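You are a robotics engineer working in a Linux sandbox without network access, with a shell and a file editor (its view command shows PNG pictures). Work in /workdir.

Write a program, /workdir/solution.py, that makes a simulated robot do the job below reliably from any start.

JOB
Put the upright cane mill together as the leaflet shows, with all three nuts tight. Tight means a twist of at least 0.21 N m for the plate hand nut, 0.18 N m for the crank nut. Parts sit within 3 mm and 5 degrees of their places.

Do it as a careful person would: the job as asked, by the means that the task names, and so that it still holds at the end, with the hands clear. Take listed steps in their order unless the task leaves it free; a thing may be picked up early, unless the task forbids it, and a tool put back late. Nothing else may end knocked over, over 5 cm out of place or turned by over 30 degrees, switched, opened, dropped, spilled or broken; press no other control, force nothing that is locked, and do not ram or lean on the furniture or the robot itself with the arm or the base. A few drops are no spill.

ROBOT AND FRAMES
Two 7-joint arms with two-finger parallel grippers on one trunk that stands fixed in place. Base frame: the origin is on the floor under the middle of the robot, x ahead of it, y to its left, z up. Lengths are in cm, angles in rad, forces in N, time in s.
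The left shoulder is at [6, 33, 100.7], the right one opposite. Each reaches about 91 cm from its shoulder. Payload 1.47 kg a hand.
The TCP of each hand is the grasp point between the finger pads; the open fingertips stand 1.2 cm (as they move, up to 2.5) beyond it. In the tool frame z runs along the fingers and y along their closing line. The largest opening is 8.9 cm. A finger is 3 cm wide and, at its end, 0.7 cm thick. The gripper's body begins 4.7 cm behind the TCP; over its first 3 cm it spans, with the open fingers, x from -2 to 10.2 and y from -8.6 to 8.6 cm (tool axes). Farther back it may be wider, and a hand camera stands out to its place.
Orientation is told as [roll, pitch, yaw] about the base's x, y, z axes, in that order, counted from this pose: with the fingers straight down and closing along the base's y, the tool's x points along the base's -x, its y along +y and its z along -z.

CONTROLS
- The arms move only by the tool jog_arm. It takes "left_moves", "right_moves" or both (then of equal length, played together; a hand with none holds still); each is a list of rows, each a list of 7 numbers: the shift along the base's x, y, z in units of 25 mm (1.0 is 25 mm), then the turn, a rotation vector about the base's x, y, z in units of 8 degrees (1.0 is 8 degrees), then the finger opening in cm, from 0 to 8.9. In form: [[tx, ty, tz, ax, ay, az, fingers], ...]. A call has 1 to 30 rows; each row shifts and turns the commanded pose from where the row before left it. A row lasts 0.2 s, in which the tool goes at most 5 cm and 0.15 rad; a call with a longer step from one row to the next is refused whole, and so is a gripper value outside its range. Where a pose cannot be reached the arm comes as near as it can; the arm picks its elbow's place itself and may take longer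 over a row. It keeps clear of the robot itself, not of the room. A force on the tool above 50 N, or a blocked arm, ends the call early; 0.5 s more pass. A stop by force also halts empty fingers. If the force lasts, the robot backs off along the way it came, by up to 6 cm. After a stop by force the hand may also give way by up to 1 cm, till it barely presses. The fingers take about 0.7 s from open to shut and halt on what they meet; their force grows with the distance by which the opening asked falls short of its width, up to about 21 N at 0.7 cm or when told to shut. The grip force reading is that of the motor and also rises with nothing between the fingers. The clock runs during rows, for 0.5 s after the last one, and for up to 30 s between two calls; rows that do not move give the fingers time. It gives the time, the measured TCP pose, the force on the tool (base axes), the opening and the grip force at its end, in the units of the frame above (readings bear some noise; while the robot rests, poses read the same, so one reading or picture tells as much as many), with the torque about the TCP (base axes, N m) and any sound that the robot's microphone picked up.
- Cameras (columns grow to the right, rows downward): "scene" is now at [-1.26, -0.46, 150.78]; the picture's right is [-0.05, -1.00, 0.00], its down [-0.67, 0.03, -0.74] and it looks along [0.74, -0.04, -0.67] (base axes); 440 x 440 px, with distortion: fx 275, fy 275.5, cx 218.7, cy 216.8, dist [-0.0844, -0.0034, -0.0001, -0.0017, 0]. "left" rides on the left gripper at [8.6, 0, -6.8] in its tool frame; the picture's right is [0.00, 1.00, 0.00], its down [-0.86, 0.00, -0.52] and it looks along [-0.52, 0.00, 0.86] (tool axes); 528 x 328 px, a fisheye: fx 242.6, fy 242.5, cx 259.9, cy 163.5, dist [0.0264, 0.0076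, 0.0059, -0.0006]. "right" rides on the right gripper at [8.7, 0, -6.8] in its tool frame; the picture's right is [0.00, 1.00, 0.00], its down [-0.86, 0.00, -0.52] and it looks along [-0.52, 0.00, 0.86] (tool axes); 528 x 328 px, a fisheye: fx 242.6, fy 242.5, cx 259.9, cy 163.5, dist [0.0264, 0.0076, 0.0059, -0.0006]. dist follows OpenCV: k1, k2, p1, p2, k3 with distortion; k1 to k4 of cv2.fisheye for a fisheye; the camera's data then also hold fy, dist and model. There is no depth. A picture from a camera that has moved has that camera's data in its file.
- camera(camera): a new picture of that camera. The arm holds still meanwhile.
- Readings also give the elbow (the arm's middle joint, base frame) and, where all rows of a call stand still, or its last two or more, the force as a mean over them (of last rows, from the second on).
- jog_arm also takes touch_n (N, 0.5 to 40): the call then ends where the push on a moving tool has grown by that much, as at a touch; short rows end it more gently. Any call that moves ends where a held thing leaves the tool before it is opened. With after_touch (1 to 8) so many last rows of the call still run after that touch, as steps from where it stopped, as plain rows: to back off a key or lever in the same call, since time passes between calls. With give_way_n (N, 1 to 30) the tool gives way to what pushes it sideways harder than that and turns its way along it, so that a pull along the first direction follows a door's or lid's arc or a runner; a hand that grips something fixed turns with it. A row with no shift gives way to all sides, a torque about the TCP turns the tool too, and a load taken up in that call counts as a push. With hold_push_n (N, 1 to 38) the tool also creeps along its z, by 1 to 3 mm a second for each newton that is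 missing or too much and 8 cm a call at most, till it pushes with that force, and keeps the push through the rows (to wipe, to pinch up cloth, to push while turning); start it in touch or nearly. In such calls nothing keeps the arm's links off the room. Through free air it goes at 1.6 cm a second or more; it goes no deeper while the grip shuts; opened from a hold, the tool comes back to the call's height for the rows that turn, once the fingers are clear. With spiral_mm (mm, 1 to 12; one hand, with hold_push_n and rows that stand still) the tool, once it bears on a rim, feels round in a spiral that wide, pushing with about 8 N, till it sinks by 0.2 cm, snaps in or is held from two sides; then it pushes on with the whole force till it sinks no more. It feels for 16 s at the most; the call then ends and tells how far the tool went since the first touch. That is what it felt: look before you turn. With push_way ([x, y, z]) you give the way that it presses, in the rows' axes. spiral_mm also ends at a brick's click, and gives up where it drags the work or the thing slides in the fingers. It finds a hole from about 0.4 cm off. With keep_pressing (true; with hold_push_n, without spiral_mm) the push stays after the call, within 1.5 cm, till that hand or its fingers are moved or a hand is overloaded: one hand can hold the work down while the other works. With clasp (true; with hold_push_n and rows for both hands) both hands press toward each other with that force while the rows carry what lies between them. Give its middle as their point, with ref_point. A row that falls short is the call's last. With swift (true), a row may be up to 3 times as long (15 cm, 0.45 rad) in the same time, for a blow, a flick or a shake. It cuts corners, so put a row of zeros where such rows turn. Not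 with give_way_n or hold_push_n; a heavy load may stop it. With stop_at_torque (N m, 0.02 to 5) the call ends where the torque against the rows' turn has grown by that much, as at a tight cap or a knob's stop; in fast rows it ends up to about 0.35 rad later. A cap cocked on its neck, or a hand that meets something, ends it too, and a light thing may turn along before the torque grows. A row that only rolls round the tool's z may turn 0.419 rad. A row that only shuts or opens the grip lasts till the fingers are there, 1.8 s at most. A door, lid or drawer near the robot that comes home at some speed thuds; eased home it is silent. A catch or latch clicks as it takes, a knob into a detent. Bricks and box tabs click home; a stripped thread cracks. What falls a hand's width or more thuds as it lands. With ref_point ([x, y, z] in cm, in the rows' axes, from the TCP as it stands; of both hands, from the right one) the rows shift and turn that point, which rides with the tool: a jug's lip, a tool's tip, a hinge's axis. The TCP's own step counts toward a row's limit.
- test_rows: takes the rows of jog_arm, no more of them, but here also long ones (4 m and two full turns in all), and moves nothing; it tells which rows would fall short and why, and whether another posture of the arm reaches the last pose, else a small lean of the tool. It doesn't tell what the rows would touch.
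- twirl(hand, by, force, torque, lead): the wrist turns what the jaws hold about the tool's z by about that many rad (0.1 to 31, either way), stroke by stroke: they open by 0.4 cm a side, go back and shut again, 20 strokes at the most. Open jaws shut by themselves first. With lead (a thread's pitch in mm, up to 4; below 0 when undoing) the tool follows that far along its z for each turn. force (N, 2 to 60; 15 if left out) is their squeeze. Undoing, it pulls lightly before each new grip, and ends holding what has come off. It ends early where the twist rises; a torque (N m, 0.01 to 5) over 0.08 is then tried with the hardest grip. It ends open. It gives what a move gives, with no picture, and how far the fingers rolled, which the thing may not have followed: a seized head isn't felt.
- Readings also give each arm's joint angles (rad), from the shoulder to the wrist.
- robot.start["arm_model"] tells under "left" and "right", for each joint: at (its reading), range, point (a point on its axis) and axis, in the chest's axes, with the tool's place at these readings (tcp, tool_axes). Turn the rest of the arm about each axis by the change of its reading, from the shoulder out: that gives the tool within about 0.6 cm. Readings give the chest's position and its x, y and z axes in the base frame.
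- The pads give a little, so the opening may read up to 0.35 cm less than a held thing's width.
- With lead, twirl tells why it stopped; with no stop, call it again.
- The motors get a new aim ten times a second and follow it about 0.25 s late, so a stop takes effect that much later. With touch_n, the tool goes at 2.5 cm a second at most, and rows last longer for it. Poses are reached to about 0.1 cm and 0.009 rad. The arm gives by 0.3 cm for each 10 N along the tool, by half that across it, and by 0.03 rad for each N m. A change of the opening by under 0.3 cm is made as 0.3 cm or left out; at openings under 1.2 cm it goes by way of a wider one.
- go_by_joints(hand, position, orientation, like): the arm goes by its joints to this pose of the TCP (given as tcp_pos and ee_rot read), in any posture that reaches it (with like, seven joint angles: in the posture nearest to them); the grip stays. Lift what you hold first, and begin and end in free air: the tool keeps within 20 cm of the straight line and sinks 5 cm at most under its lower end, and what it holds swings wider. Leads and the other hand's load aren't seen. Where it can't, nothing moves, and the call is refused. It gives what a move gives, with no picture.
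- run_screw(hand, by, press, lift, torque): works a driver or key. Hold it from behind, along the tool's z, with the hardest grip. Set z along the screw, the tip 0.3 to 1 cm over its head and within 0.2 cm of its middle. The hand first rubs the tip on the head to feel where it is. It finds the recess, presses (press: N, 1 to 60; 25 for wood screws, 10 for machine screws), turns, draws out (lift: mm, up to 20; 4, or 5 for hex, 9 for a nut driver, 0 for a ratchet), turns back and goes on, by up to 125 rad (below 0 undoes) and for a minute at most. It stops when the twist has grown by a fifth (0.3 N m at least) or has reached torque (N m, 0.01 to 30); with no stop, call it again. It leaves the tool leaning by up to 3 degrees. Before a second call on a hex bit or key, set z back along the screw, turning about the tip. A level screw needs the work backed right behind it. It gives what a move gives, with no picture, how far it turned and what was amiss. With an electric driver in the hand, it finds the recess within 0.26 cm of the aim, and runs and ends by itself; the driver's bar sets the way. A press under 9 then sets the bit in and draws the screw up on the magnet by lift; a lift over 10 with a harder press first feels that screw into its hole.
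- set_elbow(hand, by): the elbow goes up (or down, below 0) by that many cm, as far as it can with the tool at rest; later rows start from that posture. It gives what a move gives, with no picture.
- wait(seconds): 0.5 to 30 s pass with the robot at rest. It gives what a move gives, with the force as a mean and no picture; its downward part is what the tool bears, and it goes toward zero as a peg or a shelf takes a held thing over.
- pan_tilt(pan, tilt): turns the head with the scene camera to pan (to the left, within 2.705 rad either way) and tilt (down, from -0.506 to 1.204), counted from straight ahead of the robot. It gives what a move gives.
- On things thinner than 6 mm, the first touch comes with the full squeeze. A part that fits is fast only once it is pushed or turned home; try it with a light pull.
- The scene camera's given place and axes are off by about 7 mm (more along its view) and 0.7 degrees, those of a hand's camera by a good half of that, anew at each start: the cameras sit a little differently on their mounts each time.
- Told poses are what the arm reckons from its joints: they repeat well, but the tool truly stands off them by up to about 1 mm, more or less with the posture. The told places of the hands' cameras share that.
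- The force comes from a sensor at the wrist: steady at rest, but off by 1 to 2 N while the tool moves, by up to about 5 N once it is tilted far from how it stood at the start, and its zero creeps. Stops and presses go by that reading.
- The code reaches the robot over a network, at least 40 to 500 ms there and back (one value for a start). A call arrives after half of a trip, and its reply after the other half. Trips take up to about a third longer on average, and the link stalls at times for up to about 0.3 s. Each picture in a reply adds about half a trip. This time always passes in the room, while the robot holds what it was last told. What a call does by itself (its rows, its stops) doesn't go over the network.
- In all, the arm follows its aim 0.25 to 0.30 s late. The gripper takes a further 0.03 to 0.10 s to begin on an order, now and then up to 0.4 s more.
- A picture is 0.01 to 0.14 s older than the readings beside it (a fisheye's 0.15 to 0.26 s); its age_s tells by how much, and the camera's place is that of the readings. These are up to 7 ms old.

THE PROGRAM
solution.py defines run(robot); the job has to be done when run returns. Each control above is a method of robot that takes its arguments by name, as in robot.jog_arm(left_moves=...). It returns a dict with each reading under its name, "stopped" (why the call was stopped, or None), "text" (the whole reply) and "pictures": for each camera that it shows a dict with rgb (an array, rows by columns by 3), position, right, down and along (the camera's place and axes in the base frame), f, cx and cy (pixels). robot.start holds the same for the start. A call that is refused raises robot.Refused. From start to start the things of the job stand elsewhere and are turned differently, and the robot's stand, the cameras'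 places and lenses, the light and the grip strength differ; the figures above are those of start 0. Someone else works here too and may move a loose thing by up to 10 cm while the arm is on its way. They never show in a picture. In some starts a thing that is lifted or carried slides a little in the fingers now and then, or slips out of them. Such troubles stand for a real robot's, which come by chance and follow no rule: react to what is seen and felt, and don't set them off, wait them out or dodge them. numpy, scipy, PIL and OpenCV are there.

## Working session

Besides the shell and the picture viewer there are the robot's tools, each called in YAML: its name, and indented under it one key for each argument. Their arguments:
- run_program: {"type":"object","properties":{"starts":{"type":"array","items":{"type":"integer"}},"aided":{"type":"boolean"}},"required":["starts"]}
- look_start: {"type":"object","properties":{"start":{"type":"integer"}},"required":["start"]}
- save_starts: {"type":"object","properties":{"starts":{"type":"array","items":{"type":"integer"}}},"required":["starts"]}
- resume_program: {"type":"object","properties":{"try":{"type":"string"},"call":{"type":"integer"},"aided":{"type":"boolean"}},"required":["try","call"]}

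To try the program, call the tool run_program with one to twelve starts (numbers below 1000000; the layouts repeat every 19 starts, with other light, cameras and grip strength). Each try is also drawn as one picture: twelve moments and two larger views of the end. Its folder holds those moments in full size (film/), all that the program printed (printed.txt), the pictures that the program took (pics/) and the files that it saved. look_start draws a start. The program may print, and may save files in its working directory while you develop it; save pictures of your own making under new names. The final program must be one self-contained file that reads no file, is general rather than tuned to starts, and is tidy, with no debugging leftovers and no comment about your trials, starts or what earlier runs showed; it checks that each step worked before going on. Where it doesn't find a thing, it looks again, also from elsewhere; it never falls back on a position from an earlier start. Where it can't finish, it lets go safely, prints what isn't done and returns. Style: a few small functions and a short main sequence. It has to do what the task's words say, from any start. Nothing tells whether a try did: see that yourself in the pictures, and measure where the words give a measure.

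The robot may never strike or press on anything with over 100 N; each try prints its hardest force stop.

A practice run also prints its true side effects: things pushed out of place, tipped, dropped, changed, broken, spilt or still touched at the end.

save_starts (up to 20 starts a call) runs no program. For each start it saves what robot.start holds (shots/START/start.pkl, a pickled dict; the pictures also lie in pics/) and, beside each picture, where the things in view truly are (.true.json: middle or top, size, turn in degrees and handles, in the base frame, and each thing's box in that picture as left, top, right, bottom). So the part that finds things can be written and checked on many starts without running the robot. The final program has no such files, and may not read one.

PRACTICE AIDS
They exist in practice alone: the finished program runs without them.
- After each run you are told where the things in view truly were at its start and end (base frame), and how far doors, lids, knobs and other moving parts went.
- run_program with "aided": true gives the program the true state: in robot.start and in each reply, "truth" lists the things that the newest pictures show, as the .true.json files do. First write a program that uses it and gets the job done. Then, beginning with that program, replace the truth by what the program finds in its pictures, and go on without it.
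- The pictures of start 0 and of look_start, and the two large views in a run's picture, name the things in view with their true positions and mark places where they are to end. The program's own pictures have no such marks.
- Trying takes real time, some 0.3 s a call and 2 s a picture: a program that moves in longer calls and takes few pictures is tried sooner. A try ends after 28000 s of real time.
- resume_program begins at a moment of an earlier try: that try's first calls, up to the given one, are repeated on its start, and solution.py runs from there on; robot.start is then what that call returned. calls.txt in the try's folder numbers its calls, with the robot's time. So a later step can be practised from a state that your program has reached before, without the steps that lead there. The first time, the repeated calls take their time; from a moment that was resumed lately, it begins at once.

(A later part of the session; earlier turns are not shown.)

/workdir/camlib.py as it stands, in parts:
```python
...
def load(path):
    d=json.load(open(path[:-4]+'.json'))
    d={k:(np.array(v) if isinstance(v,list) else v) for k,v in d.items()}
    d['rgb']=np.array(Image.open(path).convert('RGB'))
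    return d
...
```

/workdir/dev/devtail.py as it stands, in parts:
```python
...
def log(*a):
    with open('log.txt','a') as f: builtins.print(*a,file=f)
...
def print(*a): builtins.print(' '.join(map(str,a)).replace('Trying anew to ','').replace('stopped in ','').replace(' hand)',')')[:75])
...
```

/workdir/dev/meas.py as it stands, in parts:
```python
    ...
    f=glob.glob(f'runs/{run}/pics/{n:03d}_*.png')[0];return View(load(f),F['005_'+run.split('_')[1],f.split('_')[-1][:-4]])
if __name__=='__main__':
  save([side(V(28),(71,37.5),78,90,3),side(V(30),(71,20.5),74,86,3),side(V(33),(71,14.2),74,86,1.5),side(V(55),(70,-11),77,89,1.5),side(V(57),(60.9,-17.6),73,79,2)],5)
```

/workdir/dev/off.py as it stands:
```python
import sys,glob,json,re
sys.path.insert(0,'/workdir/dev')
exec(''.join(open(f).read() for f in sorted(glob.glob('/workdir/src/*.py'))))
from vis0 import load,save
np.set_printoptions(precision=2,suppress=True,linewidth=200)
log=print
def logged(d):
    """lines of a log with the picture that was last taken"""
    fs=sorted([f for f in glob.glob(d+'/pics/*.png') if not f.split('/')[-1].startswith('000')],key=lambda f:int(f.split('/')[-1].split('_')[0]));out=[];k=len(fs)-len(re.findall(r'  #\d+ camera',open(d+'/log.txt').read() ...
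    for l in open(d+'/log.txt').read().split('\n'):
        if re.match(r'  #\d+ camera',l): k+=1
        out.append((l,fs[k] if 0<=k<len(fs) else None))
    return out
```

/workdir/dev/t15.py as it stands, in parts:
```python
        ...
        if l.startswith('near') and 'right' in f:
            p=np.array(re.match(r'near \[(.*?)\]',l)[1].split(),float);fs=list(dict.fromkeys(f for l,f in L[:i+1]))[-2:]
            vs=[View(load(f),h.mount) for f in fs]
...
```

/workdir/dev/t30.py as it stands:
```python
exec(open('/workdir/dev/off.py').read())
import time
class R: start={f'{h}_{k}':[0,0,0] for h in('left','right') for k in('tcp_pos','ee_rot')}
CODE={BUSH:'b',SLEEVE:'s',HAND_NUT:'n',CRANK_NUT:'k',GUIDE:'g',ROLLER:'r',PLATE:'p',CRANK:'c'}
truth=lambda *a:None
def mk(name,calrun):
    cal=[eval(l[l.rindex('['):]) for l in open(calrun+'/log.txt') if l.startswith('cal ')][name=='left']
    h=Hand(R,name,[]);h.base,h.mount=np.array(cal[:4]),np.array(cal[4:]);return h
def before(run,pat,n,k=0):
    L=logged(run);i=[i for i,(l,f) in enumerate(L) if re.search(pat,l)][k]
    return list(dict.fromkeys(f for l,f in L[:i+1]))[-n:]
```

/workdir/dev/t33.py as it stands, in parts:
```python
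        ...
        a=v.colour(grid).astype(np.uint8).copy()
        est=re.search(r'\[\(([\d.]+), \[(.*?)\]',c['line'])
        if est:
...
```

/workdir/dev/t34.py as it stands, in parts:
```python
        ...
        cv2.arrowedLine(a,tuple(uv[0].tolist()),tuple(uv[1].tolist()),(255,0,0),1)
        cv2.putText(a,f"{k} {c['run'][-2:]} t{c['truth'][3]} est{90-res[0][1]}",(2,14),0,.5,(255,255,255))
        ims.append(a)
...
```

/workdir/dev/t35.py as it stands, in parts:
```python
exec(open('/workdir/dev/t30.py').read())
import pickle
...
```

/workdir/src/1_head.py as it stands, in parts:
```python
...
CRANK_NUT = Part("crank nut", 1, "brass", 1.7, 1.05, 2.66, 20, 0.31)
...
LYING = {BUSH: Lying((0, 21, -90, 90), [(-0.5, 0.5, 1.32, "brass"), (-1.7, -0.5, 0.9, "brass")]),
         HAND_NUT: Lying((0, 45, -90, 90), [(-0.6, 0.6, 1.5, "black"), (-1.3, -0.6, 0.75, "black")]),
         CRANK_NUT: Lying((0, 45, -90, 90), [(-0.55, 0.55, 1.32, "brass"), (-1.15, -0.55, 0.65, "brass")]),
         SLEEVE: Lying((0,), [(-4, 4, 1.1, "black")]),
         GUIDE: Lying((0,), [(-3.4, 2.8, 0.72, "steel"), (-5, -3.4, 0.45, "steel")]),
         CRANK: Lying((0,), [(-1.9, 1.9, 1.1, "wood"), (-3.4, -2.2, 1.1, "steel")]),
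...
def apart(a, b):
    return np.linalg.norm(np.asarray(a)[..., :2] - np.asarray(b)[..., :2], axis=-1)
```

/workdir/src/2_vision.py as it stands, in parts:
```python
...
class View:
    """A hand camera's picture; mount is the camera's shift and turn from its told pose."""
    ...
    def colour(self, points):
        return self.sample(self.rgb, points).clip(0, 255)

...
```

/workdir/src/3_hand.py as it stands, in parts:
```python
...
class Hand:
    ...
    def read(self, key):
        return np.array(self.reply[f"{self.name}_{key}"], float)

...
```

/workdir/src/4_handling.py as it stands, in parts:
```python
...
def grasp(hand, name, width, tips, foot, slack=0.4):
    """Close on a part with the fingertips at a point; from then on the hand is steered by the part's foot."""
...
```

```bash
cd /workdir && cat > rec.sh <<'EOF'
#!/bin/sh
grep -E "^(STEP|TROUBLE|near|hints \[\]|shift|resting|all there|TRUTH|grasp)" $1/log.txt | sed -E -e 's/np.int64//g' -e 's/([0-9]\.[0-9]{2})[0-9]+/\1/g' -e 's/; the commanded.*//' -e 's/^near \[[^]]*\]/near/' -e 's/^(TRUTH) [a-z ]*(\[[^]]*\]) [-0-9.]+ ([0-9]+).*/T \2 t\3/' -e 's/^grasp.*/grasp/' -e 's/^(resting [^)]*\)[^)]*\)).*/\1/' -e 's/^near ([0-9.]+) \[\(([0-9.]+).*/near \1 \2/' -e 's/  +/ /g' | awk '/^(STEP|near)/{printf "\n"} {printf "%s | ", $0}' | cut -c1-260
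EOF
chmod +x rec.sh; ./rec.sh runs/034_start21; ./rec.sh runs/034_start22
```

```text
STEP crank nut 0 25 | grasp | 
STEP crank nut 1 43 | 
near 73.97 0.49 | resting [(1.02, [0, -90]), (0.99, [0, 90]) | shift [ 58.79 -17.44 74.57] 60.0 20 0.93 | TROUBLE the crank nut is not between the fingers | 
STEP crank nut 2 85 | 
near 77.37 [] | 
near 76.27 0.44 | resting [(1.11, [186, 45]), (1.09, [0, 90]) | shift [68.07 14.02 76.87] 6.0 20 0.75 | TROUBLE the crank nut is not between the fingers | 
STEP crank nut 3 136 | 
near 77.37 [] | 
near 76.27 0.42 | 
STEP plate hand nut 0 183 | grasp | 
STEP plate hand nut 1 199 | all there 3 | 
STEP bush 0 210 | grasp | 
STEP bush 1 227 | 
near 73.97 0.51 | T [50.1, -29.7, 75.1] t180 | resting [(1.14, [192, 21]), (1.07, [0, -90]) | shift [ 46.95 -30.22 74.57] 12.0 0 1.47 | TROUBLE the bush is not between the fingers | 
STEP bush 2 269 | 
near 73.97 0.53 | T [50.1, -29.7, 75.1] t180 | resting [(1.14, [186, 21]), (1.08, [0, -90]) | shift [ 48.05 -29.98 74.57] 6.0 0 0.77 | TROUBLE the bush is not between the fingers | 
STEP bush 3 311 | 
near 73.97 0.55 | T [51.0, -29.6, 75.1] t180 | resting [(0.88, [0, -90]), (0.83, [0, 90]) | shift [ 50.94 -29.71 74.57] -40.0 0 0.73 | grasp | 
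near 73.97 0.58 | T [55.6, 5.0, 75.1] t180 | resting [(0.89, [0, -90]), (0.81, [0, 90]) | grasp | 
near 73.97 0.69 | T [57.6, 4.7, 75.3] t90 | resting [(0.79, [0, 0]), (0.74, [0, 21]) | shift [57.21 4.65 74.57] 0.0 0 0.71 | grasp | 
near 73.97 0.63 | T [56.3, 4.7, 75.3] t90 | resting [(0.74, [162, 0]), (0.6, [0, 90]) | grasp | 
near 73.97 [] | T [55.8, 4.8, 75.1] t0 | 
STEP crank nut 0 424 | TROUBLE no crank nut is to be seen | 
STEP crank nut 1 452 | 
near 77.37 [] | 
STEP plate hand nut 0 489 | TROUBLE the plate hand nut is no longer where it was | 
STEP plate hand nut 1 500 | all there 3 | 
STEP bush 0 510 | grasp | 
STEP bush 1 527 | 
near 73.97 0.72 | T [60.8, -29.3, 75.1] t69 | T [63.5, -31.3, 75.1] t0 | resting [(0.87, [294, 21]), (0.8, [288, 0]) | shift [ 61.17 -29.81 74.57] -66.0 0 -0.56 | TROUBLE the bush is not between the fingers | 
STEP bush 2 569 | 
near 73.97 0.66 | T [60.9, -29.0, 75.1] t69 | T [61.6, -26.4, 75.1] t0 | resting [(0.98, [264, 21]), (0.95, [0, -90]) | shift [ 61.18 -29.34 74.57] 84.0 0 -1.11 | TROUBLE the bush is not between the fingers | 
STEP bush 3 611 | 
near 73.97 0.64 | T [61.0, -28.9, 75.1] t69 | T [61.5, -32.1, 75.1] t0 | resting [(0.99, [264, 21]), (0.95, [0, -90]) | shift [ 61.25 -28.98 74.57] 84.0 -20 -0.79 | grasp | 
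near 73.97 0.73 | T [55.7, -22.8, 75.1] t69 | resting [(0.82, [204, 0]), (0.8, [198, 21]) | shift [ 55.07 -23.15 74.57] 24.0 20 0.77 | grasp | 
near 73.97 0.74 | T [56.3, -23.2, 75.1] t69 | resting [(0.84, [150, 0]), (0.82, [156, 21]) | grasp | 
near 73.97 0.57 | T [56.4, -23.2, 75.1] t0 | 
STEP crank nut 0 707 | TROUBLE no crank nut is to be seen | 
STEP crank nut 1 735 | 
near 77.37 [] | 
STEP plate hand nut 0 772 | TROUBLE the plate hand nut is no longer where it was | 
STEP plate hand nut 1 783 | all there 3 | 
STEP bush 0 793 | grasp | 
STEP bush 1 809 | 
near 73.97 0.73 | T [53.0, 2.3, 75.1] t69 | resting [(0.83, [210, 0]), (0.82, [210, 21]) | shift [52.45 1.91 74.57] 30.0 0 1.41 | grasp | 
near 73.97 0.75 | T [56.2, -23.3, 75.1] t69 | resting [(0.84, [156, 0]), (0.82, [156, 21]) | grasp | 
near 73.97 0.58 | T [56.1, -23.4, 75.1] t0 | 

STEP crank nut 0 25 | grasp | 
STEP crank nut 1 43 | 
near 73.86 0.75 | resting [(0.69, [48, 0]), (0.55, [30, 45]) | shift [56.62 -4.14 74.46] 48.0 0 1.38 | grasp | 
near 73.86 0.76 | resting [(0.6, [162, 0]), (0.4, [0, 45]) | grasp | 
near 73.86 [] | 
STEP plate hand nut 0 119 | grasp | 
STEP plate hand nut 1 136 | 
near 73.86 0.73 | T [55.8, -8.5, 75.4] t90 | resting [(0.71, [180, 0]), (0.34, [336, 45]) | shift [55.52 -8.52 74.46] 0.0 0 1.5 | grasp | 
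near 73.86 0.73 | T [55.9, -7.1, 75.4] t90 | resting [(0.7, [162, 0]), (0.33, [12, 45]) | grasp | 
near 73.86 0.33 | T [55.7, -7.1, 74.9] t0 | 
STEP bush 0 212 | grasp | 
STEP bush 1 229 | 
near 73.86 0.71 | resting [(0.92, [0, 90]), (0.91, [0, -90]) | 
near 73.86 0.4 | resting [(1.16, [192, 21]), (1.06, [0, -90]) | shift [68.03 15.41 74.46] 12.0 20 0.37 | TROUBLE the bush is not between the fingers | 
STEP bush 2 280 | 
near 73.86 0.7 | resting [(0.92, [0, 90]), (0.91, [0, -90]) | resting [(0.92, [0, 90]), (0.91, [0, -90]) | 
STEP crank nut 0 318 | grasp | 
STEP crank nut 1 338 | 
near 73.86 0.62 | resting [(0.99, [0, 90]), (0.98, [0, 45]) | 
near 73.86 0.64 | resting [(0.98, [0, 90]), (0.97, [180, 45]) | 
near 73.86 0.62 | resting [(1.01, [228, 45]), (1.0, [0, 90]) | shift [ 56.46 -26.1 74.46] -42.0 0 0.78 | grasp | 
near 73.86 0.63 | resting [(0.98, [216, 45]), (0.97, [0, 90]) | shift [ 56.68 -26.37 74.46] -54.0 0 1.36 | grasp | 
near 73.86 0.63 | resting [(1.0, [0, 90]), (1.0, [216, 45]) | 
STEP plate hand nut 0 430 | grasp | 
STEP plate hand nut 1 446 | 
near 73.86 0.61 | T [59.1, -2.6, 75.2] t51 | resting [(0.98, [300, 45]), (0.97, [288, 0]) | shift [58.82 -1.94 74.46] -40.0 0 0.40 | grasp | 
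near 73.86 [] | 
STEP bush 0 503 | grasp | 
STEP bush 1 520 | 
near 73.86 0.72 | T [56.8, -27.5, 75.1] t180 | resting [(0.92, [0, -90]), (0.89, [0, 90]) | shift [ 57.88 -27.9 74.46] -20.0 -20 1.38 | TROUBLE the bush is not between the fingers | 
STEP bush 2 562 | 
near 73.86 0.71 | resting [(0.92, [0, -90]), (0.91, [0, 90]) | shift [ 56.1 -28.07 74.46] -40.0 -20 0.85 | TROUBLE the bush is not between the fingers | 
STEP bush 3 604 | 
near 73.86 0.69 | T [54.4, -26.3, 75.1] t180 | resting [(0.92, [0, -90]), (0.91, [0, 90]) | TROUBLE the bush is not between the fingers | 
STEP bush 4 646 | 
near 73.86 0.71 | T [54.5, -26.2, 75.1] t180 | resting [(0.92, [0, 90]), (0.9, [0, -90]) | 
near 73.86 0.61 | T [56.7, 3.6, 75.1] t0 | resting [(1.07, [0, 21]), (0.98, [0, 90]) | shift [59.05 3.71 74.46] 0.0 0 -0.44 | TROUBLE the bush is not between the fingers | 
STEP crank nut 0 697 | TROUBLE no crank nut is to be seen | 
STEP crank nut 1 726 | 
near 73.86 0.62 | resting [(1.0, [0, 90]), (0.99, [192, 45]) | 
near 73.86 0.62 | resting [(1.01, [0, 90]), (1.0, [306, 45]) | 
near 73.86 0.61 | resting [(1.04, [282, 45]), (1.02, [0, 90]) | shift [59.13 2.5 74.46] -78.0 -20 -0.81 | TROUBLE the crank nut is not between the fingers | 
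STEP crank nut 2 785 | 
near 73.86 0.64 | resting [(1.0, [12, 45]), (1.0, [0, 90]) | shift [ 54.63 -26.24 74.46] -78.0 0 0.74 | grasp | 
near 73.86 0.64 | resting [(0.99, [228, 45]), (0.98, [0, 90]) | shift [ 55.79 -27.11 74.46] 48.0 20 0.83 | grasp | 
near 73.86 0.64 | resting [(1.0, [198, 45]), (1.0, [0, 90]) | shift [ 55.69 -27.01 74.46] 18.0 0 0.32 | grasp | 
near 73.86 0.63 | resting [(0.99, [0, 90]), (0.99, [234, 45]) | 
STEP plate hand nut 0 877 | grasp | 
STEP plate hand nut 1 894 | 
near 73.86 0.6 | resting [(0.54, [72, 0]), (0.38, [246, 45]) | 
near 73.86 [] | 
STEP bush 0 941 | grasp | 
STEP bush 1 958 | 
near 73.86 0.74 | resting [(0.82, [126, 21]), (0.78, [132, 0]) | shift [53.65 -9.97 74.46] -54.0 20 1.36 | grasp | 
near 73.86 0.76 | resting [(0.83, [156, 0]), (0.82, [162, 21]) | grasp | 
near 73.86 0.4 | 
```

```bash
cd /workdir && for s in 21 22 23 25 26 37 55 59; do cp -r runs/034_start$s dev/keep/; done; sync; for s in 23 25 26; do ./rec.sh runs/034_start$s | grep -v " 0 [0-9]* | grasp | $" | sed -e 's/TROUBLE the .* is not between the fingers/MISS/' -e 's/resting //' -e 's/plate hand nut/hnut/' | cut -c1-170; done
```

```text
STEP crank nut 1 42 | 
near 74.10 0.56 | [(0.96, [0, -90]), (0.91, [0, 90]) | shift [55.9 -8.2 74.7] -20.0 0 1.45 | MISS | 
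STEP crank nut 2 84 | 
near 74.10 0.59 | [(0.89, [0, -90]), (0.86, [0, 90]) | grasp | 
near 74.10 0.78 | [(0.71, [0, 0]), (0.51, [0, 45]) | shift [57.26 1.19 74.7 ] 0.0 0 0.86 | grasp | 
near 74.10 0.8 | [(0.65, [162, 0]), (0.43, [0, 45]) | grasp | 
near 74.10 [] | 
STEP hnut 1 196 | 
near 74.10 [] | 
near 74.10 0.67 | T [66.9, -20.0, 75.2] t51 | [(1.0, [336, 45]), (0.96, [0, 90]) | shift [ 66.96 -20.21 74.7 ] -24.0 0 1.44 | grasp | 
near 74.10 0.66 | T [55.6, -7.2, 75.2] t51 | [(0.97, [102, 45]), (0.92, [0, 90]) | shift [55.47 -7.01 74.7 ] -78.0 0 1.30 | grasp | 
near 74.10 0.68 | T [55.8, -7.0, 75.2] t51 | [(1.0, [0, 45]), (0.97, [0, 90]) | shift [55.57 -6.91 74.7 ] 0.0 0 1.5 | grasp | 
near 74.10 0.71 | T [55.3, -6.9, 75.2] t51 | [(0.93, [336, 45]), (0.9, [318, 0]) | shift [55.47 -6.91 74.7 ] -24.0 0 1.44 | grasp | 
near 74.10 0.67 | T [55.6, -7.0, 75.2] t51 | [(0.98, [0, 45]), (0.95, [0, 90]) | shift [55.37 -6.81 74.7 ] 0.0 0 1.5 | grasp | 
near 74.10 0.68 | T [55.3, -6.8, 75.2] t51 | [(0.96, [336, 45]), (0.93, [312, 0]) | shift [55.47 -6.91 74.7 ] -24.0 0 1.44 | grasp | 
near 74.10 0.67 | T [55.6, -7.1, 75.2] t51 | [(0.97, [348, 45]), (0.94, [132, 0]) | shift [55.37 -6.91 74.7 ] -12.0 0 1.47 | grasp | 
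near 74.10 0.68 | T [55.2, -6.7, 75.2] t51 | [(0.96, [336, 45]), (0.93, [312, 0]) | shift [55.37 -6.91 74.7 ] -24.0 0 1.44 | grasp | 
near 74.10 0.67 | T [55.7, -7.0, 75.2] t51 | [(0.99, [126, 45]), (0.96, [0, 90]) | 
STEP bush 1 405 | 
near 74.10 0.75 | T [51.0, -6.6, 75.3] t90 | [(0.78, [144, 0]), (0.66, [0, 90]) | shift [50.51 -6.13 74.7 ] -36.0 0 1.41 | grasp | 
near 74.10 0.76 | T [56.2, -23.3, 75.3] t90 | [(0.75, [162, 0]), (0.61, [42, 21]) | grasp | 
near 74.10 [] | T [55.7, -23.1, 75.1] t0 | 
STEP crank nut 1 501 | 
near 74.10 0.82 | [(0.7, [12, 0]), (0.49, [6, 45]) | shift [57.63 0.66 74.7 ] 12.0 0 0.91 | grasp | 
near 74.10 0.8 | [(0.67, [156, 0]), (0.45, [0, 45]) | grasp | 
near 74.10 [] | 
STEP hnut 1 594 | 
near 74.10 [] | 
near 74.10 0.76 | T [64.0, -21.7, 75.4] t90 | [(0.77, [342, 0]), (0.41, [336, 45]) | shift [ 64.31 -21.8 74.7 ] -18.0 0 1.39 | grasp | 
near 74.10 0.74 | T [55.8, -31.0, 75.4] t90 | [(0.76, [162, 0]), (0.39, [348, 45]) | grasp | 
near 74.10 [] | T [55.7, -31.0, 74.9] t0 | 
STEP bush 1 696 | 
near 74.10 0.58 | T [57.7, -18.2, 75.1] t180 | [(0.92, [0, -90]), (0.8, [0, 90]) | shift [ 58.2 -19.15 74.7 ] -60.0 0 1.35 | grasp | 
near 74.10 0.63 | T [55.6, -19.0, 75.1] t180 | [(0.88, [0, -90]), (0.76, [0, 90]) | grasp | 
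near 74.10 0.78 | T [57.7, -18.7, 75.3] t90 | [(0.83, [0, 0]), (0.78, [0, 21]) | shift [ 59.47 -18.61 74.7 ] 0.0 -20 0.91 | grasp | 
near 74.10 0.76 | T [56.1, -19.2, 75.3] t90 | [(0.75, [162, 0]), (0.59, [0, 90]) | grasp | 
near 74.10 [] | T [55.6, -19.0, 75.1] t0 | 
STEP crank nut 1 830 | 
near 74.10 0.61 | [(1.0, [0, -90]), (0.94, [0, 90]) | shift [ 67.2 -20.01 74.7 ] 0.0 0 1.5 | grasp | TROUBLE stopped in row 9 (right hand): the held thing left the tool |
STEP crank nut 2 873 | 
near 74.10 0.59 | [(1.04, [0, -90]), (0.97, [0, 90]) | shift [ 66.68 -21.49 74.7 ] 20.0 0 0.75 | grasp | 
near 74.10 0.57 | [(0.93, [0, -90]), (0.9, [0, 90]) | grasp | 
near 74.10 0.79 | [(0.71, [0, 0]), (0.53, [0, 45]) | shift [57.46 1.19 74.7 ] 0.0 0 0.81 | grasp | 
near 74.10 0.79 | [(0.66, [162, 0]), (0.42, [0, 45]) | grasp | 
near 74.10 [] | 
STEP hnut 1 1004 | 
near 74.10 [] | 
STEP bush 1 1058 | all there 6 | 

STEP crank nut 1 43 | 
near 74.06 0.67 | [(0.87, [60, 45]), (0.82, [0, 90]) | shift [52.73 8.11 74.66] 60.0 0 1.35 | grasp | 
near 74.06 0.66 | [(0.96, [162, 45]), (0.93, [0, 90]) | grasp | 
near 74.06 [] | 
STEP hnut 1 136 | 
near 77.46 0.36 | [(0.26, [0, -90]), (0.21, [210, 0]) | 
near 74.06 0.66 | T [54.8, -9.7, 75.2] t51 | [(1.01, [0, 45]), (0.98, [0, 90]) | shift [54.59 -9.88 74.66] 0.0 0 1.5 | grasp | 
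near 74.06 0.71 | T [55.4, -7.0, 75.2] t51 | [(0.95, [12, 45]), (0.9, [0, 90]) | shift [55.59 -7.09 74.66] 12.0 0 1.47 | grasp | 
near 74.06 0.67 | T [55.6, -7.1, 75.2] t51 | [(0.99, [348, 45]), (0.96, [0, 90]) | shift [55.39 -6.99 74.66] -12.0 0 1.47 | grasp | 
near 74.06 0.68 | T [55.4, -6.8, 75.2] t51 | [(0.95, [324, 45]), (0.92, [318, 0]) | shift [55.59 -6.99 74.66] -36.0 0 1.41 | grasp | 
near 74.06 0.67 | T [55.8, -7.0, 75.2] t51 | [(1.01, [0, 45]), (0.98, [0, 90]) | shift [55.49 -6.99 74.66] 0.0 0 1.5 | grasp | 
near 74.06 0.67 | T [55.4, -6.8, 75.2] t51 | [(0.96, [324, 45]), (0.92, [0, 90]) | shift [55.49 -6.99 74.66] -36.0 0 1.41 | grasp | 
near 74.06 0.66 | T [55.7, -7.0, 75.2] t51 | [(0.99, [0, 45]), (0.97, [0, 90]) | shift [55.39 -6.89 74.66] 0.0 0 1.5 | grasp | 
near 74.06 0.68 | T [55.4, -6.6, 75.2] t51 | [(0.96, [324, 45]), (0.94, [312, 0]) | shift [55.59 -6.89 74.66] -36.0 0 1.41 | grasp | 
near 74.06 0.68 | T [55.8, -6.9, 75.2] t51 | [(1.0, [0, 45]), (0.96, [0, 90]) | 
STEP bush 1 344 | 
near 74.06 0.6 | [(1.0, [0, -90]), (0.98, [222, 21]) | shift [ 63.06 -21.67 74.66] 60.0 0 -0.06 | grasp | 
near 74.06 0.75 | T [53.1, -5.8, 75.1] t69 | [(0.85, [336, 21]), (0.83, [330, 0]) | shift [53.59 -6.09 74.66] -24.0 0 1.44 | grasp | 
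near 74.06 0.75 | T [56.0, -7.2, 75.1] t69 | [(1.06, [138, 21]), (0.98, [138, 0]) | shift [57.79 -7.39 74.66] -42.0 0 1.38 | MISS | 
STEP bush 2 422 | 
near 74.06 0.77 | T [56.3, -6.5, 75.1] t69 | [(1.06, [186, 21]), (1.04, [96, 0]) | shift [57.64 -7.66 74.66] 6.0 0 0.77 | MISS | 
STEP bush 3 464 | 
near 74.06 0.77 | T [56.1, -7.1, 75.1] t69 | [(1.07, [210, 21]), (0.99, [108, 0]) | shift [57.77 -7.69 74.66] 30.0 0 0.88 | MISS | 
STEP bush 4 506 | 
near 74.06 0.77 | T [56.5, -7.9, 75.1] t69 | [(1.07, [150, 21]), (1.0, [120, 0]) | shift [58.29 -7.7 74.66] -30.0 0 0.74 | MISS | 
STEP crank nut 1 569 | 
near 74.06 0.69 | [(0.88, [222, 45]), (0.84, [0, 90]) | shift [58.34 -7.75 74.66] 42.0 0 1.39 | MISS | 
STEP crank nut 2 611 | 
near 74.06 0.67 | [(0.82, [288, 45]), (0.79, [288, 0]) | shift [56.68 -7.47 74.66] -72.0 0 0.86 | MISS | 
STEP crank nut 3 653 | 
near 74.06 0.67 | [(0.9, [264, 45]), (0.87, [0, 90]) | shift [57.64 -7.3 74.66] 84.0 0 0.70 | MISS | 
STEP crank nut 4 695 | 
near 74.06 0.66 | [(0.9, [264, 45]), (0.88, [0, 90]) | shift [57.62 -7.28 74.66] 84.0 0 0.70 | MISS | 
STEP hnut 1 763 | 
near 74.06 0.53 | 
near 74.06 0.66 | T [59.8, -9.1, 75.2] t51 | [(1.09, [210, 45]), (1.07, [0, 90]) | shift [59.48 -9.22 74.66] 30.0 0 0.94 | MISS | 
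STEP hnut 2 814 | 
near 74.06 0.56 | 
near 74.06 0.63 | T [59.9, -9.5, 75.2] t51 | [(1.03, [348, 45]), (1.01, [0, 90]) | shift [59.73 -9.68 74.66] -12.0 20 0.85 | MISS | 
STEP hnut 3 865 | 
near 74.06 [] | 
STEP bush 1 920 | 
near 74.06 0.78 | [(0.86, [186, 21]), (0.85, [186, 0]) | shift [56.4 -7.78 74.66] 6.0 20 1.31 | grasp | 
near 74.06 0.77 | [(0.86, [156, 21]), (0.85, [150, 0]) | grasp | 
near 74.06 0.68 | 
STEP crank nut 0 998 | TROUBLE the crank nut is no longer where it was | 
STEP crank nut 1 1030 | 
near 74.06 0.61 | [(0.96, [0, -90]), (0.91, [54, 45]) | shift [60.34 7.56 74.66] 60.0 0 0.03 | grasp | 
near 74.06 0.6 | [(0.92, [0, -90]), (0.88, [0, 90]) | grasp | 
near 74.06 0.81 | [(0.7, [0, 0]), (0.5, [354, 45]) | shift [ 57.45 -22.69 74.66] 0.0 0 1.5 | grasp | 
near 74.06 0.84 | [(0.64, [162, 0]), (0.41, [0, 45]) | grasp | 
near 74.06 [] | 
STEP hnut 0 1144 | TROUBLE the right hand falls short of its aim | 
STEP hnut 1 1158 | 
near 74.06 [] | 
near 74.06 [] | 
STEP bush 1 1221 | 
near 74.06 0.67 | [(0.9, [0, -90]), (0.82, [0, 90]) | shift [57.91 -2.87 74.66] -20.0 0 0.63 | grasp | 
near 74.06 0.69 | [(0.91, [0, -90]), (0.79, [0, 90]) | grasp | 
near 74.06 0.78 | [(0.78, [0, 0]), (0.73, [0, 21]) | shift [ 58.33 -31.49 74.66] 0.0 0 1.5 | grasp | 
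near 74.06 0.79 | [(0.74, [162, 0]), (0.59, [42, 21]) | grasp | 
near 74.06 0.69 | 

STEP crank nut 1 43 | 
near 74.04 0.61 | [(0.95, [0, -90]), (0.91, [0, 90]) | shift [54.46 -6.25 74.65] 0.0 0 1.5 | grasp | TROUBLE stopped in row 5 (right hand): the held thing left the tool |
STEP crank nut 2 87 | 
near 74.04 0.63 | [(0.93, [0, -90]), (0.93, [0, 90]) | grasp | 
near 74.04 0.81 | [(0.7, [0, 0]), (0.51, [0, 45]) | shift [57.44 -0.1 74.65] 0.0 0 0.84 | grasp | 
near 74.04 0.82 | [(0.67, [162, 0]), (0.43, [0, 45]) | grasp | 
near 74.04 [] | 
STEP hnut 1 199 | 
near 74.04 [] | 
near 74.04 0.64 | T [63.7, -17.8, 75.2] t51 | [(1.01, [258, 45]), (0.98, [252, 0]) | shift [ 63.58 -17.92 74.65] 78.0 20 0.93 | grasp | 
near 74.04 0.67 | T [55.7, -7.1, 75.2] t51 | [(0.95, [348, 45]), (0.94, [132, 0]) | shift [55.63 -6.9 74.65] -12.0 0 1.47 | grasp | 
near 74.04 0.67 | T [55.5, -6.8, 75.2] t51 | [(0.95, [336, 45]), (0.93, [312, 0]) | shift [55.73 -6.9 74.65] -24.0 0 1.44 | grasp | 
near 74.04 0.67 | T [55.9, -7.0, 75.2] t51 | [(0.98, [342, 45]), (0.95, [132, 0]) | shift [55.73 -6.9 74.65] -18.0 0 1.45 | grasp | 
near 74.04 0.68 | T [55.4, -6.8, 75.2] t51 | [(0.93, [336, 45]), (0.93, [312, 0]) | shift [55.63 -6.9 74.65] -24.0 0 1.44 | grasp | 
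near 74.04 0.67 | T [55.7, -7.0, 75.2] t51 | [(0.95, [342, 45]), (0.93, [132, 0]) | shift [55.53 -6.8 74.65] -18.0 0 1.45 | grasp | 
near 74.04 0.68 | T [55.2, -6.8, 75.2] t51 | [(0.95, [336, 45]), (0.92, [312, 0]) | shift [55.53 -7. 74.65] -24.0 0 1.44 | grasp | 
near 74.04 0.66 | T [55.9, -7.0, 75.2] t51 | [(0.98, [348, 45]), (0.94, [0, 90]) | shift [55.63 -6.9 74.65] -12.0 0 1.47 | grasp | 
near 74.04 0.7 | T [55.4, -6.9, 75.2] t51 | [(0.94, [336, 45]), (0.9, [318, 0]) | 
STEP bush 1 407 | all there 6 | 
STEP crank nut 1 447 | 
near 74.04 0.6 | [(0.97, [0, -90]), (0.96, [0, 90]) | shift [ 60.52 -24.51 74.65] 20.0 0 1.19 | grasp | 
near 74.04 0.63 | [(0.94, [0, 90]), (0.92, [342, 45]) | 
STEP hnut 1 521 | 
near 74.04 0.77 | T [59.3, -6.8, 75.4] t90 | [(0.78, [18, 0]), (0.45, [12, 45]) | shift [59.68 -6.69 74.65] 18.0 0 -0.28 | grasp | 
near 74.04 0.71 | [(0.89, [42, 45]), (0.81, [72, 0]) | shift [ 58.01 -10.64 74.65] 42.0 0 1.39 | grasp | 
near 74.04 0.69 | T [55.9, -10.9, 75.2] t51 | [(0.99, [0, 45]), (0.95, [0, 90]) | shift [ 55.73 -10.9 74.65] 0.0 0 1.5 | grasp | 
near 74.04 0.71 | T [55.3, -10.9, 75.2] t51 | [(0.93, [336, 45]), (0.9, [318, 0]) | shift [ 55.63 -11. 74.65] -24.0 0 1.44 | grasp | 
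near 74.04 0.69 | T [55.8, -11.1, 75.2] t51 | [(0.98, [348, 45]), (0.94, [0, 90]) | shift [ 55.63 -10.9 74.65] -12.0 0 1.47 | grasp | 
near 74.04 0.71 | T [55.3, -10.8, 75.2] t51 | [(0.93, [336, 45]), (0.88, [330, 0]) | shift [ 55.53 -10.8 74.65] -24.0 0 1.44 | grasp | 
near 74.04 0.67 | T [55.7, -11.1, 75.2] t51 | [(0.97, [348, 45]), (0.93, [132, 0]) | shift [ 55.53 -11. 74.65] -12.0 0 1.47 | grasp | 
near 74.04 0.69 | T [55.1, -10.9, 75.2] t51 | [(0.93, [336, 45]), (0.9, [318, 0]) | shift [ 55.33 -10.9 74.65] -24.0 0 1.44 | grasp | 
near 74.04 0.68 | T [55.7, -11.0, 75.2] t51 | [(0.98, [348, 45]), (0.95, [0, 90]) | 
STEP bush 1 720 | 
near 74.04 0.76 | T [56.3, -3.8, 75.3] t90 | [(0.93, [18, 21]), (0.91, [102, 0]) | shift [56.1 -5.29 74.65] 18.0 0 1.45 | MISS | 
STEP bush 2 762 | 
near 74.04 0.75 | T [57.8, -3.6, 75.1] t69 | [(0.82, [306, 21]), (0.78, [306, 0]) | shift [58.11 -3.99 74.65] 126.0 0 -0.45 | MISS | 
STEP bush 3 804 | 
near 74.04 0.74 | T [57.8, -3.6, 75.1] t69 | [(0.82, [306, 21]), (0.77, [306, 0]) | shift [58.18 -4.07 74.65] -54.0 0 -0.30 | MISS | 
STEP bush 4 846 | 
near 74.04 0.75 | T [57.8, -3.6, 75.1] t69 | [(0.81, [312, 21]), (0.77, [312, 0]) | shift [58.18 -3.99 74.65] 132.0 0 -0.22 | MISS | 
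STEP crank nut 0 888 | MISS | 
STEP crank nut 1 924 | 
near 74.04 0.6 | [(0.97, [0, 90]), (0.96, [0, -90]) | 
near 74.04 0.68 | [(0.77, [300, 45]), (0.74, [60, 0]) | shift [57.97 -3.67 74.65] -60.0 0 -0.75 | MISS | 
STEP crank nut 2 974 | 
near 74.04 0.6 | [(0.97, [0, 90]), (0.97, [0, -90]) | 
near 74.04 0.68 | [(0.77, [300, 45]), (0.75, [60, 0]) | shift [57.95 -3.67 74.65] 120.0 0 -0.43 | MISS | 
STEP crank nut 3 1025 | 
near 74.04 0.61 | [(0.97, [0, 90]), (0.96, [0, -90]) | 
near 74.04 0.68 | [(0.79, [300, 45]), (0.77, [60, 0]) | shift [57.95 -3.72 74.65] 120.0 0 -0.64 | MISS | 
STEP crank nut 4 1076 | 
near 74.04 0.59 | [(0.97, [0, -90]), (0.96, [0, 90]) | shift [ 63.89 -17.4 74.65] -60.0 0 0.83 | grasp | 
near 74.04 0.59 | [(0.97, [0, -90]), (0.94, [0, 90]) | grasp | 
near 74.04 0.67 | [(0.75, [246, 0]), (0.74, [354, 45]) | shift [ 57.3 -26.5 74.65] 66.0 0 0.88 | grasp | 
near 74.04 0.69 | [(0.77, [348, 45]), (0.76, [0, 90]) | shift [ 55.7 -27.2 74.65] -12.0 0 0.85 | grasp | 
near 74.04 0.68 | [(0.75, [330, 45]), (0.75, [72, 0]) | shift [ 55.9 -26.8 74.65] -30.0 0 0.73 | grasp | 
near 74.04 0.7 | [(0.78, [0, 45]), (0.77, [0, 90]) | shift [ 55.4 -27. 74.65] 0.0 0 0.81 | grasp | 
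near 74.04 0.68 | [(0.75, [324, 45]), (0.74, [66, 0]) | shift [ 56. -26.8 74.65] -36.0 0 0.88 | grasp | 
near 74.04 0.69 | [(0.78, [0, 45]), (0.77, [0, 90]) | shift [ 55.5 -27.1 74.65] 0.0 0 0.84 | grasp | 
near 74.04 0.68 | [(0.77, [330, 45]), (0.76, [0, 90]) | 
STEP hnut 1 1278 | 
near 74.04 0.67 | T [55.7, -11.0, 75.2] t51 | [(0.97, [0, 45]), (0.94, [0, 90]) | shift [ 55.54 -10.85 74.65] 0.0 0 1.5 | grasp | 
near 74.04 0.68 | T [55.4, -6.8, 75.2] t51 | [(0.94, [336, 45]), (0.92, [312, 0]) | shift [55.63 -6.9 74.65] -24.0 0 1.44 | grasp | 
near 74.04 0.68 | T [55.8, -7.1, 75.2] t51 | [(0.98, [348, 45]), (0.94, [132, 0]) | shift [55.63 -6.9 74.65] -12.0 0 1.47 | grasp | 
near 74.04 0.67 | T [55.4, -6.7, 75.2] t51 | [(0.95, [324, 45]), (0.93, [312, 0]) | shift [55.53 -6.8 74.65] -36.0 0 1.41 | grasp | 
near 74.04 0.67 | T [55.7, -7.1, 75.2] t51 | [(0.98, [348, 45]), (0.95, [0, 90]) | shift [55.53 -6.9 74.65] -12.0 0 1.47 | grasp | 
near 74.04 0.71 | T [55.3, -6.8, 75.2] t51 | [(0.92, [348, 45]), (0.88, [330, 0]) | shift [55.53 -6.9 74.65] -12.0 0 1.47 | grasp | 
near 74.04 0.66 | T [55.8, -7.1, 75.2] t51 | [(0.99, [0, 45]), (0.95, [0, 90]) | shift [55.63 -6.9 74.65] 0.0 0 1.5 | grasp | 
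near 74.04 0.67 | T [55.4, -6.8, 75.2] t51 | [(0.95, [336, 45]), (0.93, [312, 0]) | shift [55.63 -7. 74.65] -24.0 0 1.44 | grasp | 
near 74.04 0.67 | T [55.8, -7.1, 75.2] t51 | [(0.97, [0, 45]), (0.95, [132, 0]) | 
STEP bush 1 1477 | 
near 74.04 0.77 | T [55.6, -27.5, 75.1] t69 | [(0.88, [72, 21]), (0.82, [66, 0]) | shift [ 55.87 -26.91 74.65] 72.0 0 1.32 | grasp | 
near 74.04 0.75 | 
```

```bash
cd /workdir && cat > dev/t36.py <<'EOF'
exec(open('/workdir/dev/t30.py').read())
import pickle
cases=[]
for run in sorted(glob.glob(sys.argv[1])):
    try: hs={n:mk(n,run) for n in('right','left')}
    except IndexError: hs={'right':mk('right',run)}
    L=logged(run)
    for i,(l,f) in enumerate(L):
        if l.startswith('near'):
            m=re.match(r'TRUTH (.*) \[(.*)\] (\S+) (\d+) \[',L[i+1][0])
            step=[x for x,_ in L[:i] if x.startswith('STEP')][-1]
            fs=list(dict.fromkeys(f for l,f in L[:i+1]))[-3:]
            h=hs[fs[0][:-4].split('_')[-1]]
            cases.append(dict(run=run,step=step,line=l,truth=m and (m[1],eval(m[2]),float(m[3]),int(m[4])),pics=[load(f) for f in fs],mount=h.mount,base=h.base,hand=h.name))
pickle.dump(cases,open(sys.argv[2],'wb'));print(len(cases))
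EOF
python3 dev/t36.py 'runs/034_*' dev/keep/near034.pkl
cat > dev/t37.py <<'EOF'
exec(open('/workdir/dev/t30.py').read())
import pickle
C=pickle.load(open('dev/keep/near034.pkl','rb'))
def info(c):
    part=next(p for p in LYING if p.name==' '.join(c['step'].split()[1:-2]))
    pt=np.array(re.match(r'near \[(.*?)\]',c['line'])[1].split(),float)
    est=re.search(r'\[\(([\d.]+), \[(.*?)\]',c['line']);e=np.array(eval(est[2])) if est else None
    if e is not None and apart(e,pt)>4: e=None
    return part,pt,e
def crop(v,p,n=50,res=22):
    s=np.arange(-n,n)/res;grid=np.stack(np.meshgrid(-s,-s,[0.],indexing='ij'),-1)[:,:,0]+p[:3]
    return v.colour(grid).astype(np.uint8).copy()
def sheet(ims,cols,name='m.png'):
    while len(ims)%cols: ims.append(ims[0]*0)
    cv2.imwrite(name,np.vstack([np.hstack(ims[i:i+cols]) for i in range(0,len(ims),cols)])[...,::-1])
if __name__=='__main__':
  ims=[]
  for k,c in enumerate(C):
    part,pt,e=info(c)
    if part is CRANK_NUT and e is not None:
        a=np.hstack([crop(View(p,c['mount']),e) for p in c['pics']])
        cv2.putText(a,f"{k} {c['run'][-2:]}",(2,12),0,.45,(255,255,255));ims.append(a)
  print(len(ims));sheet(ims,5)
EOF
python3 dev/t37.py
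```

```text
205
58
```

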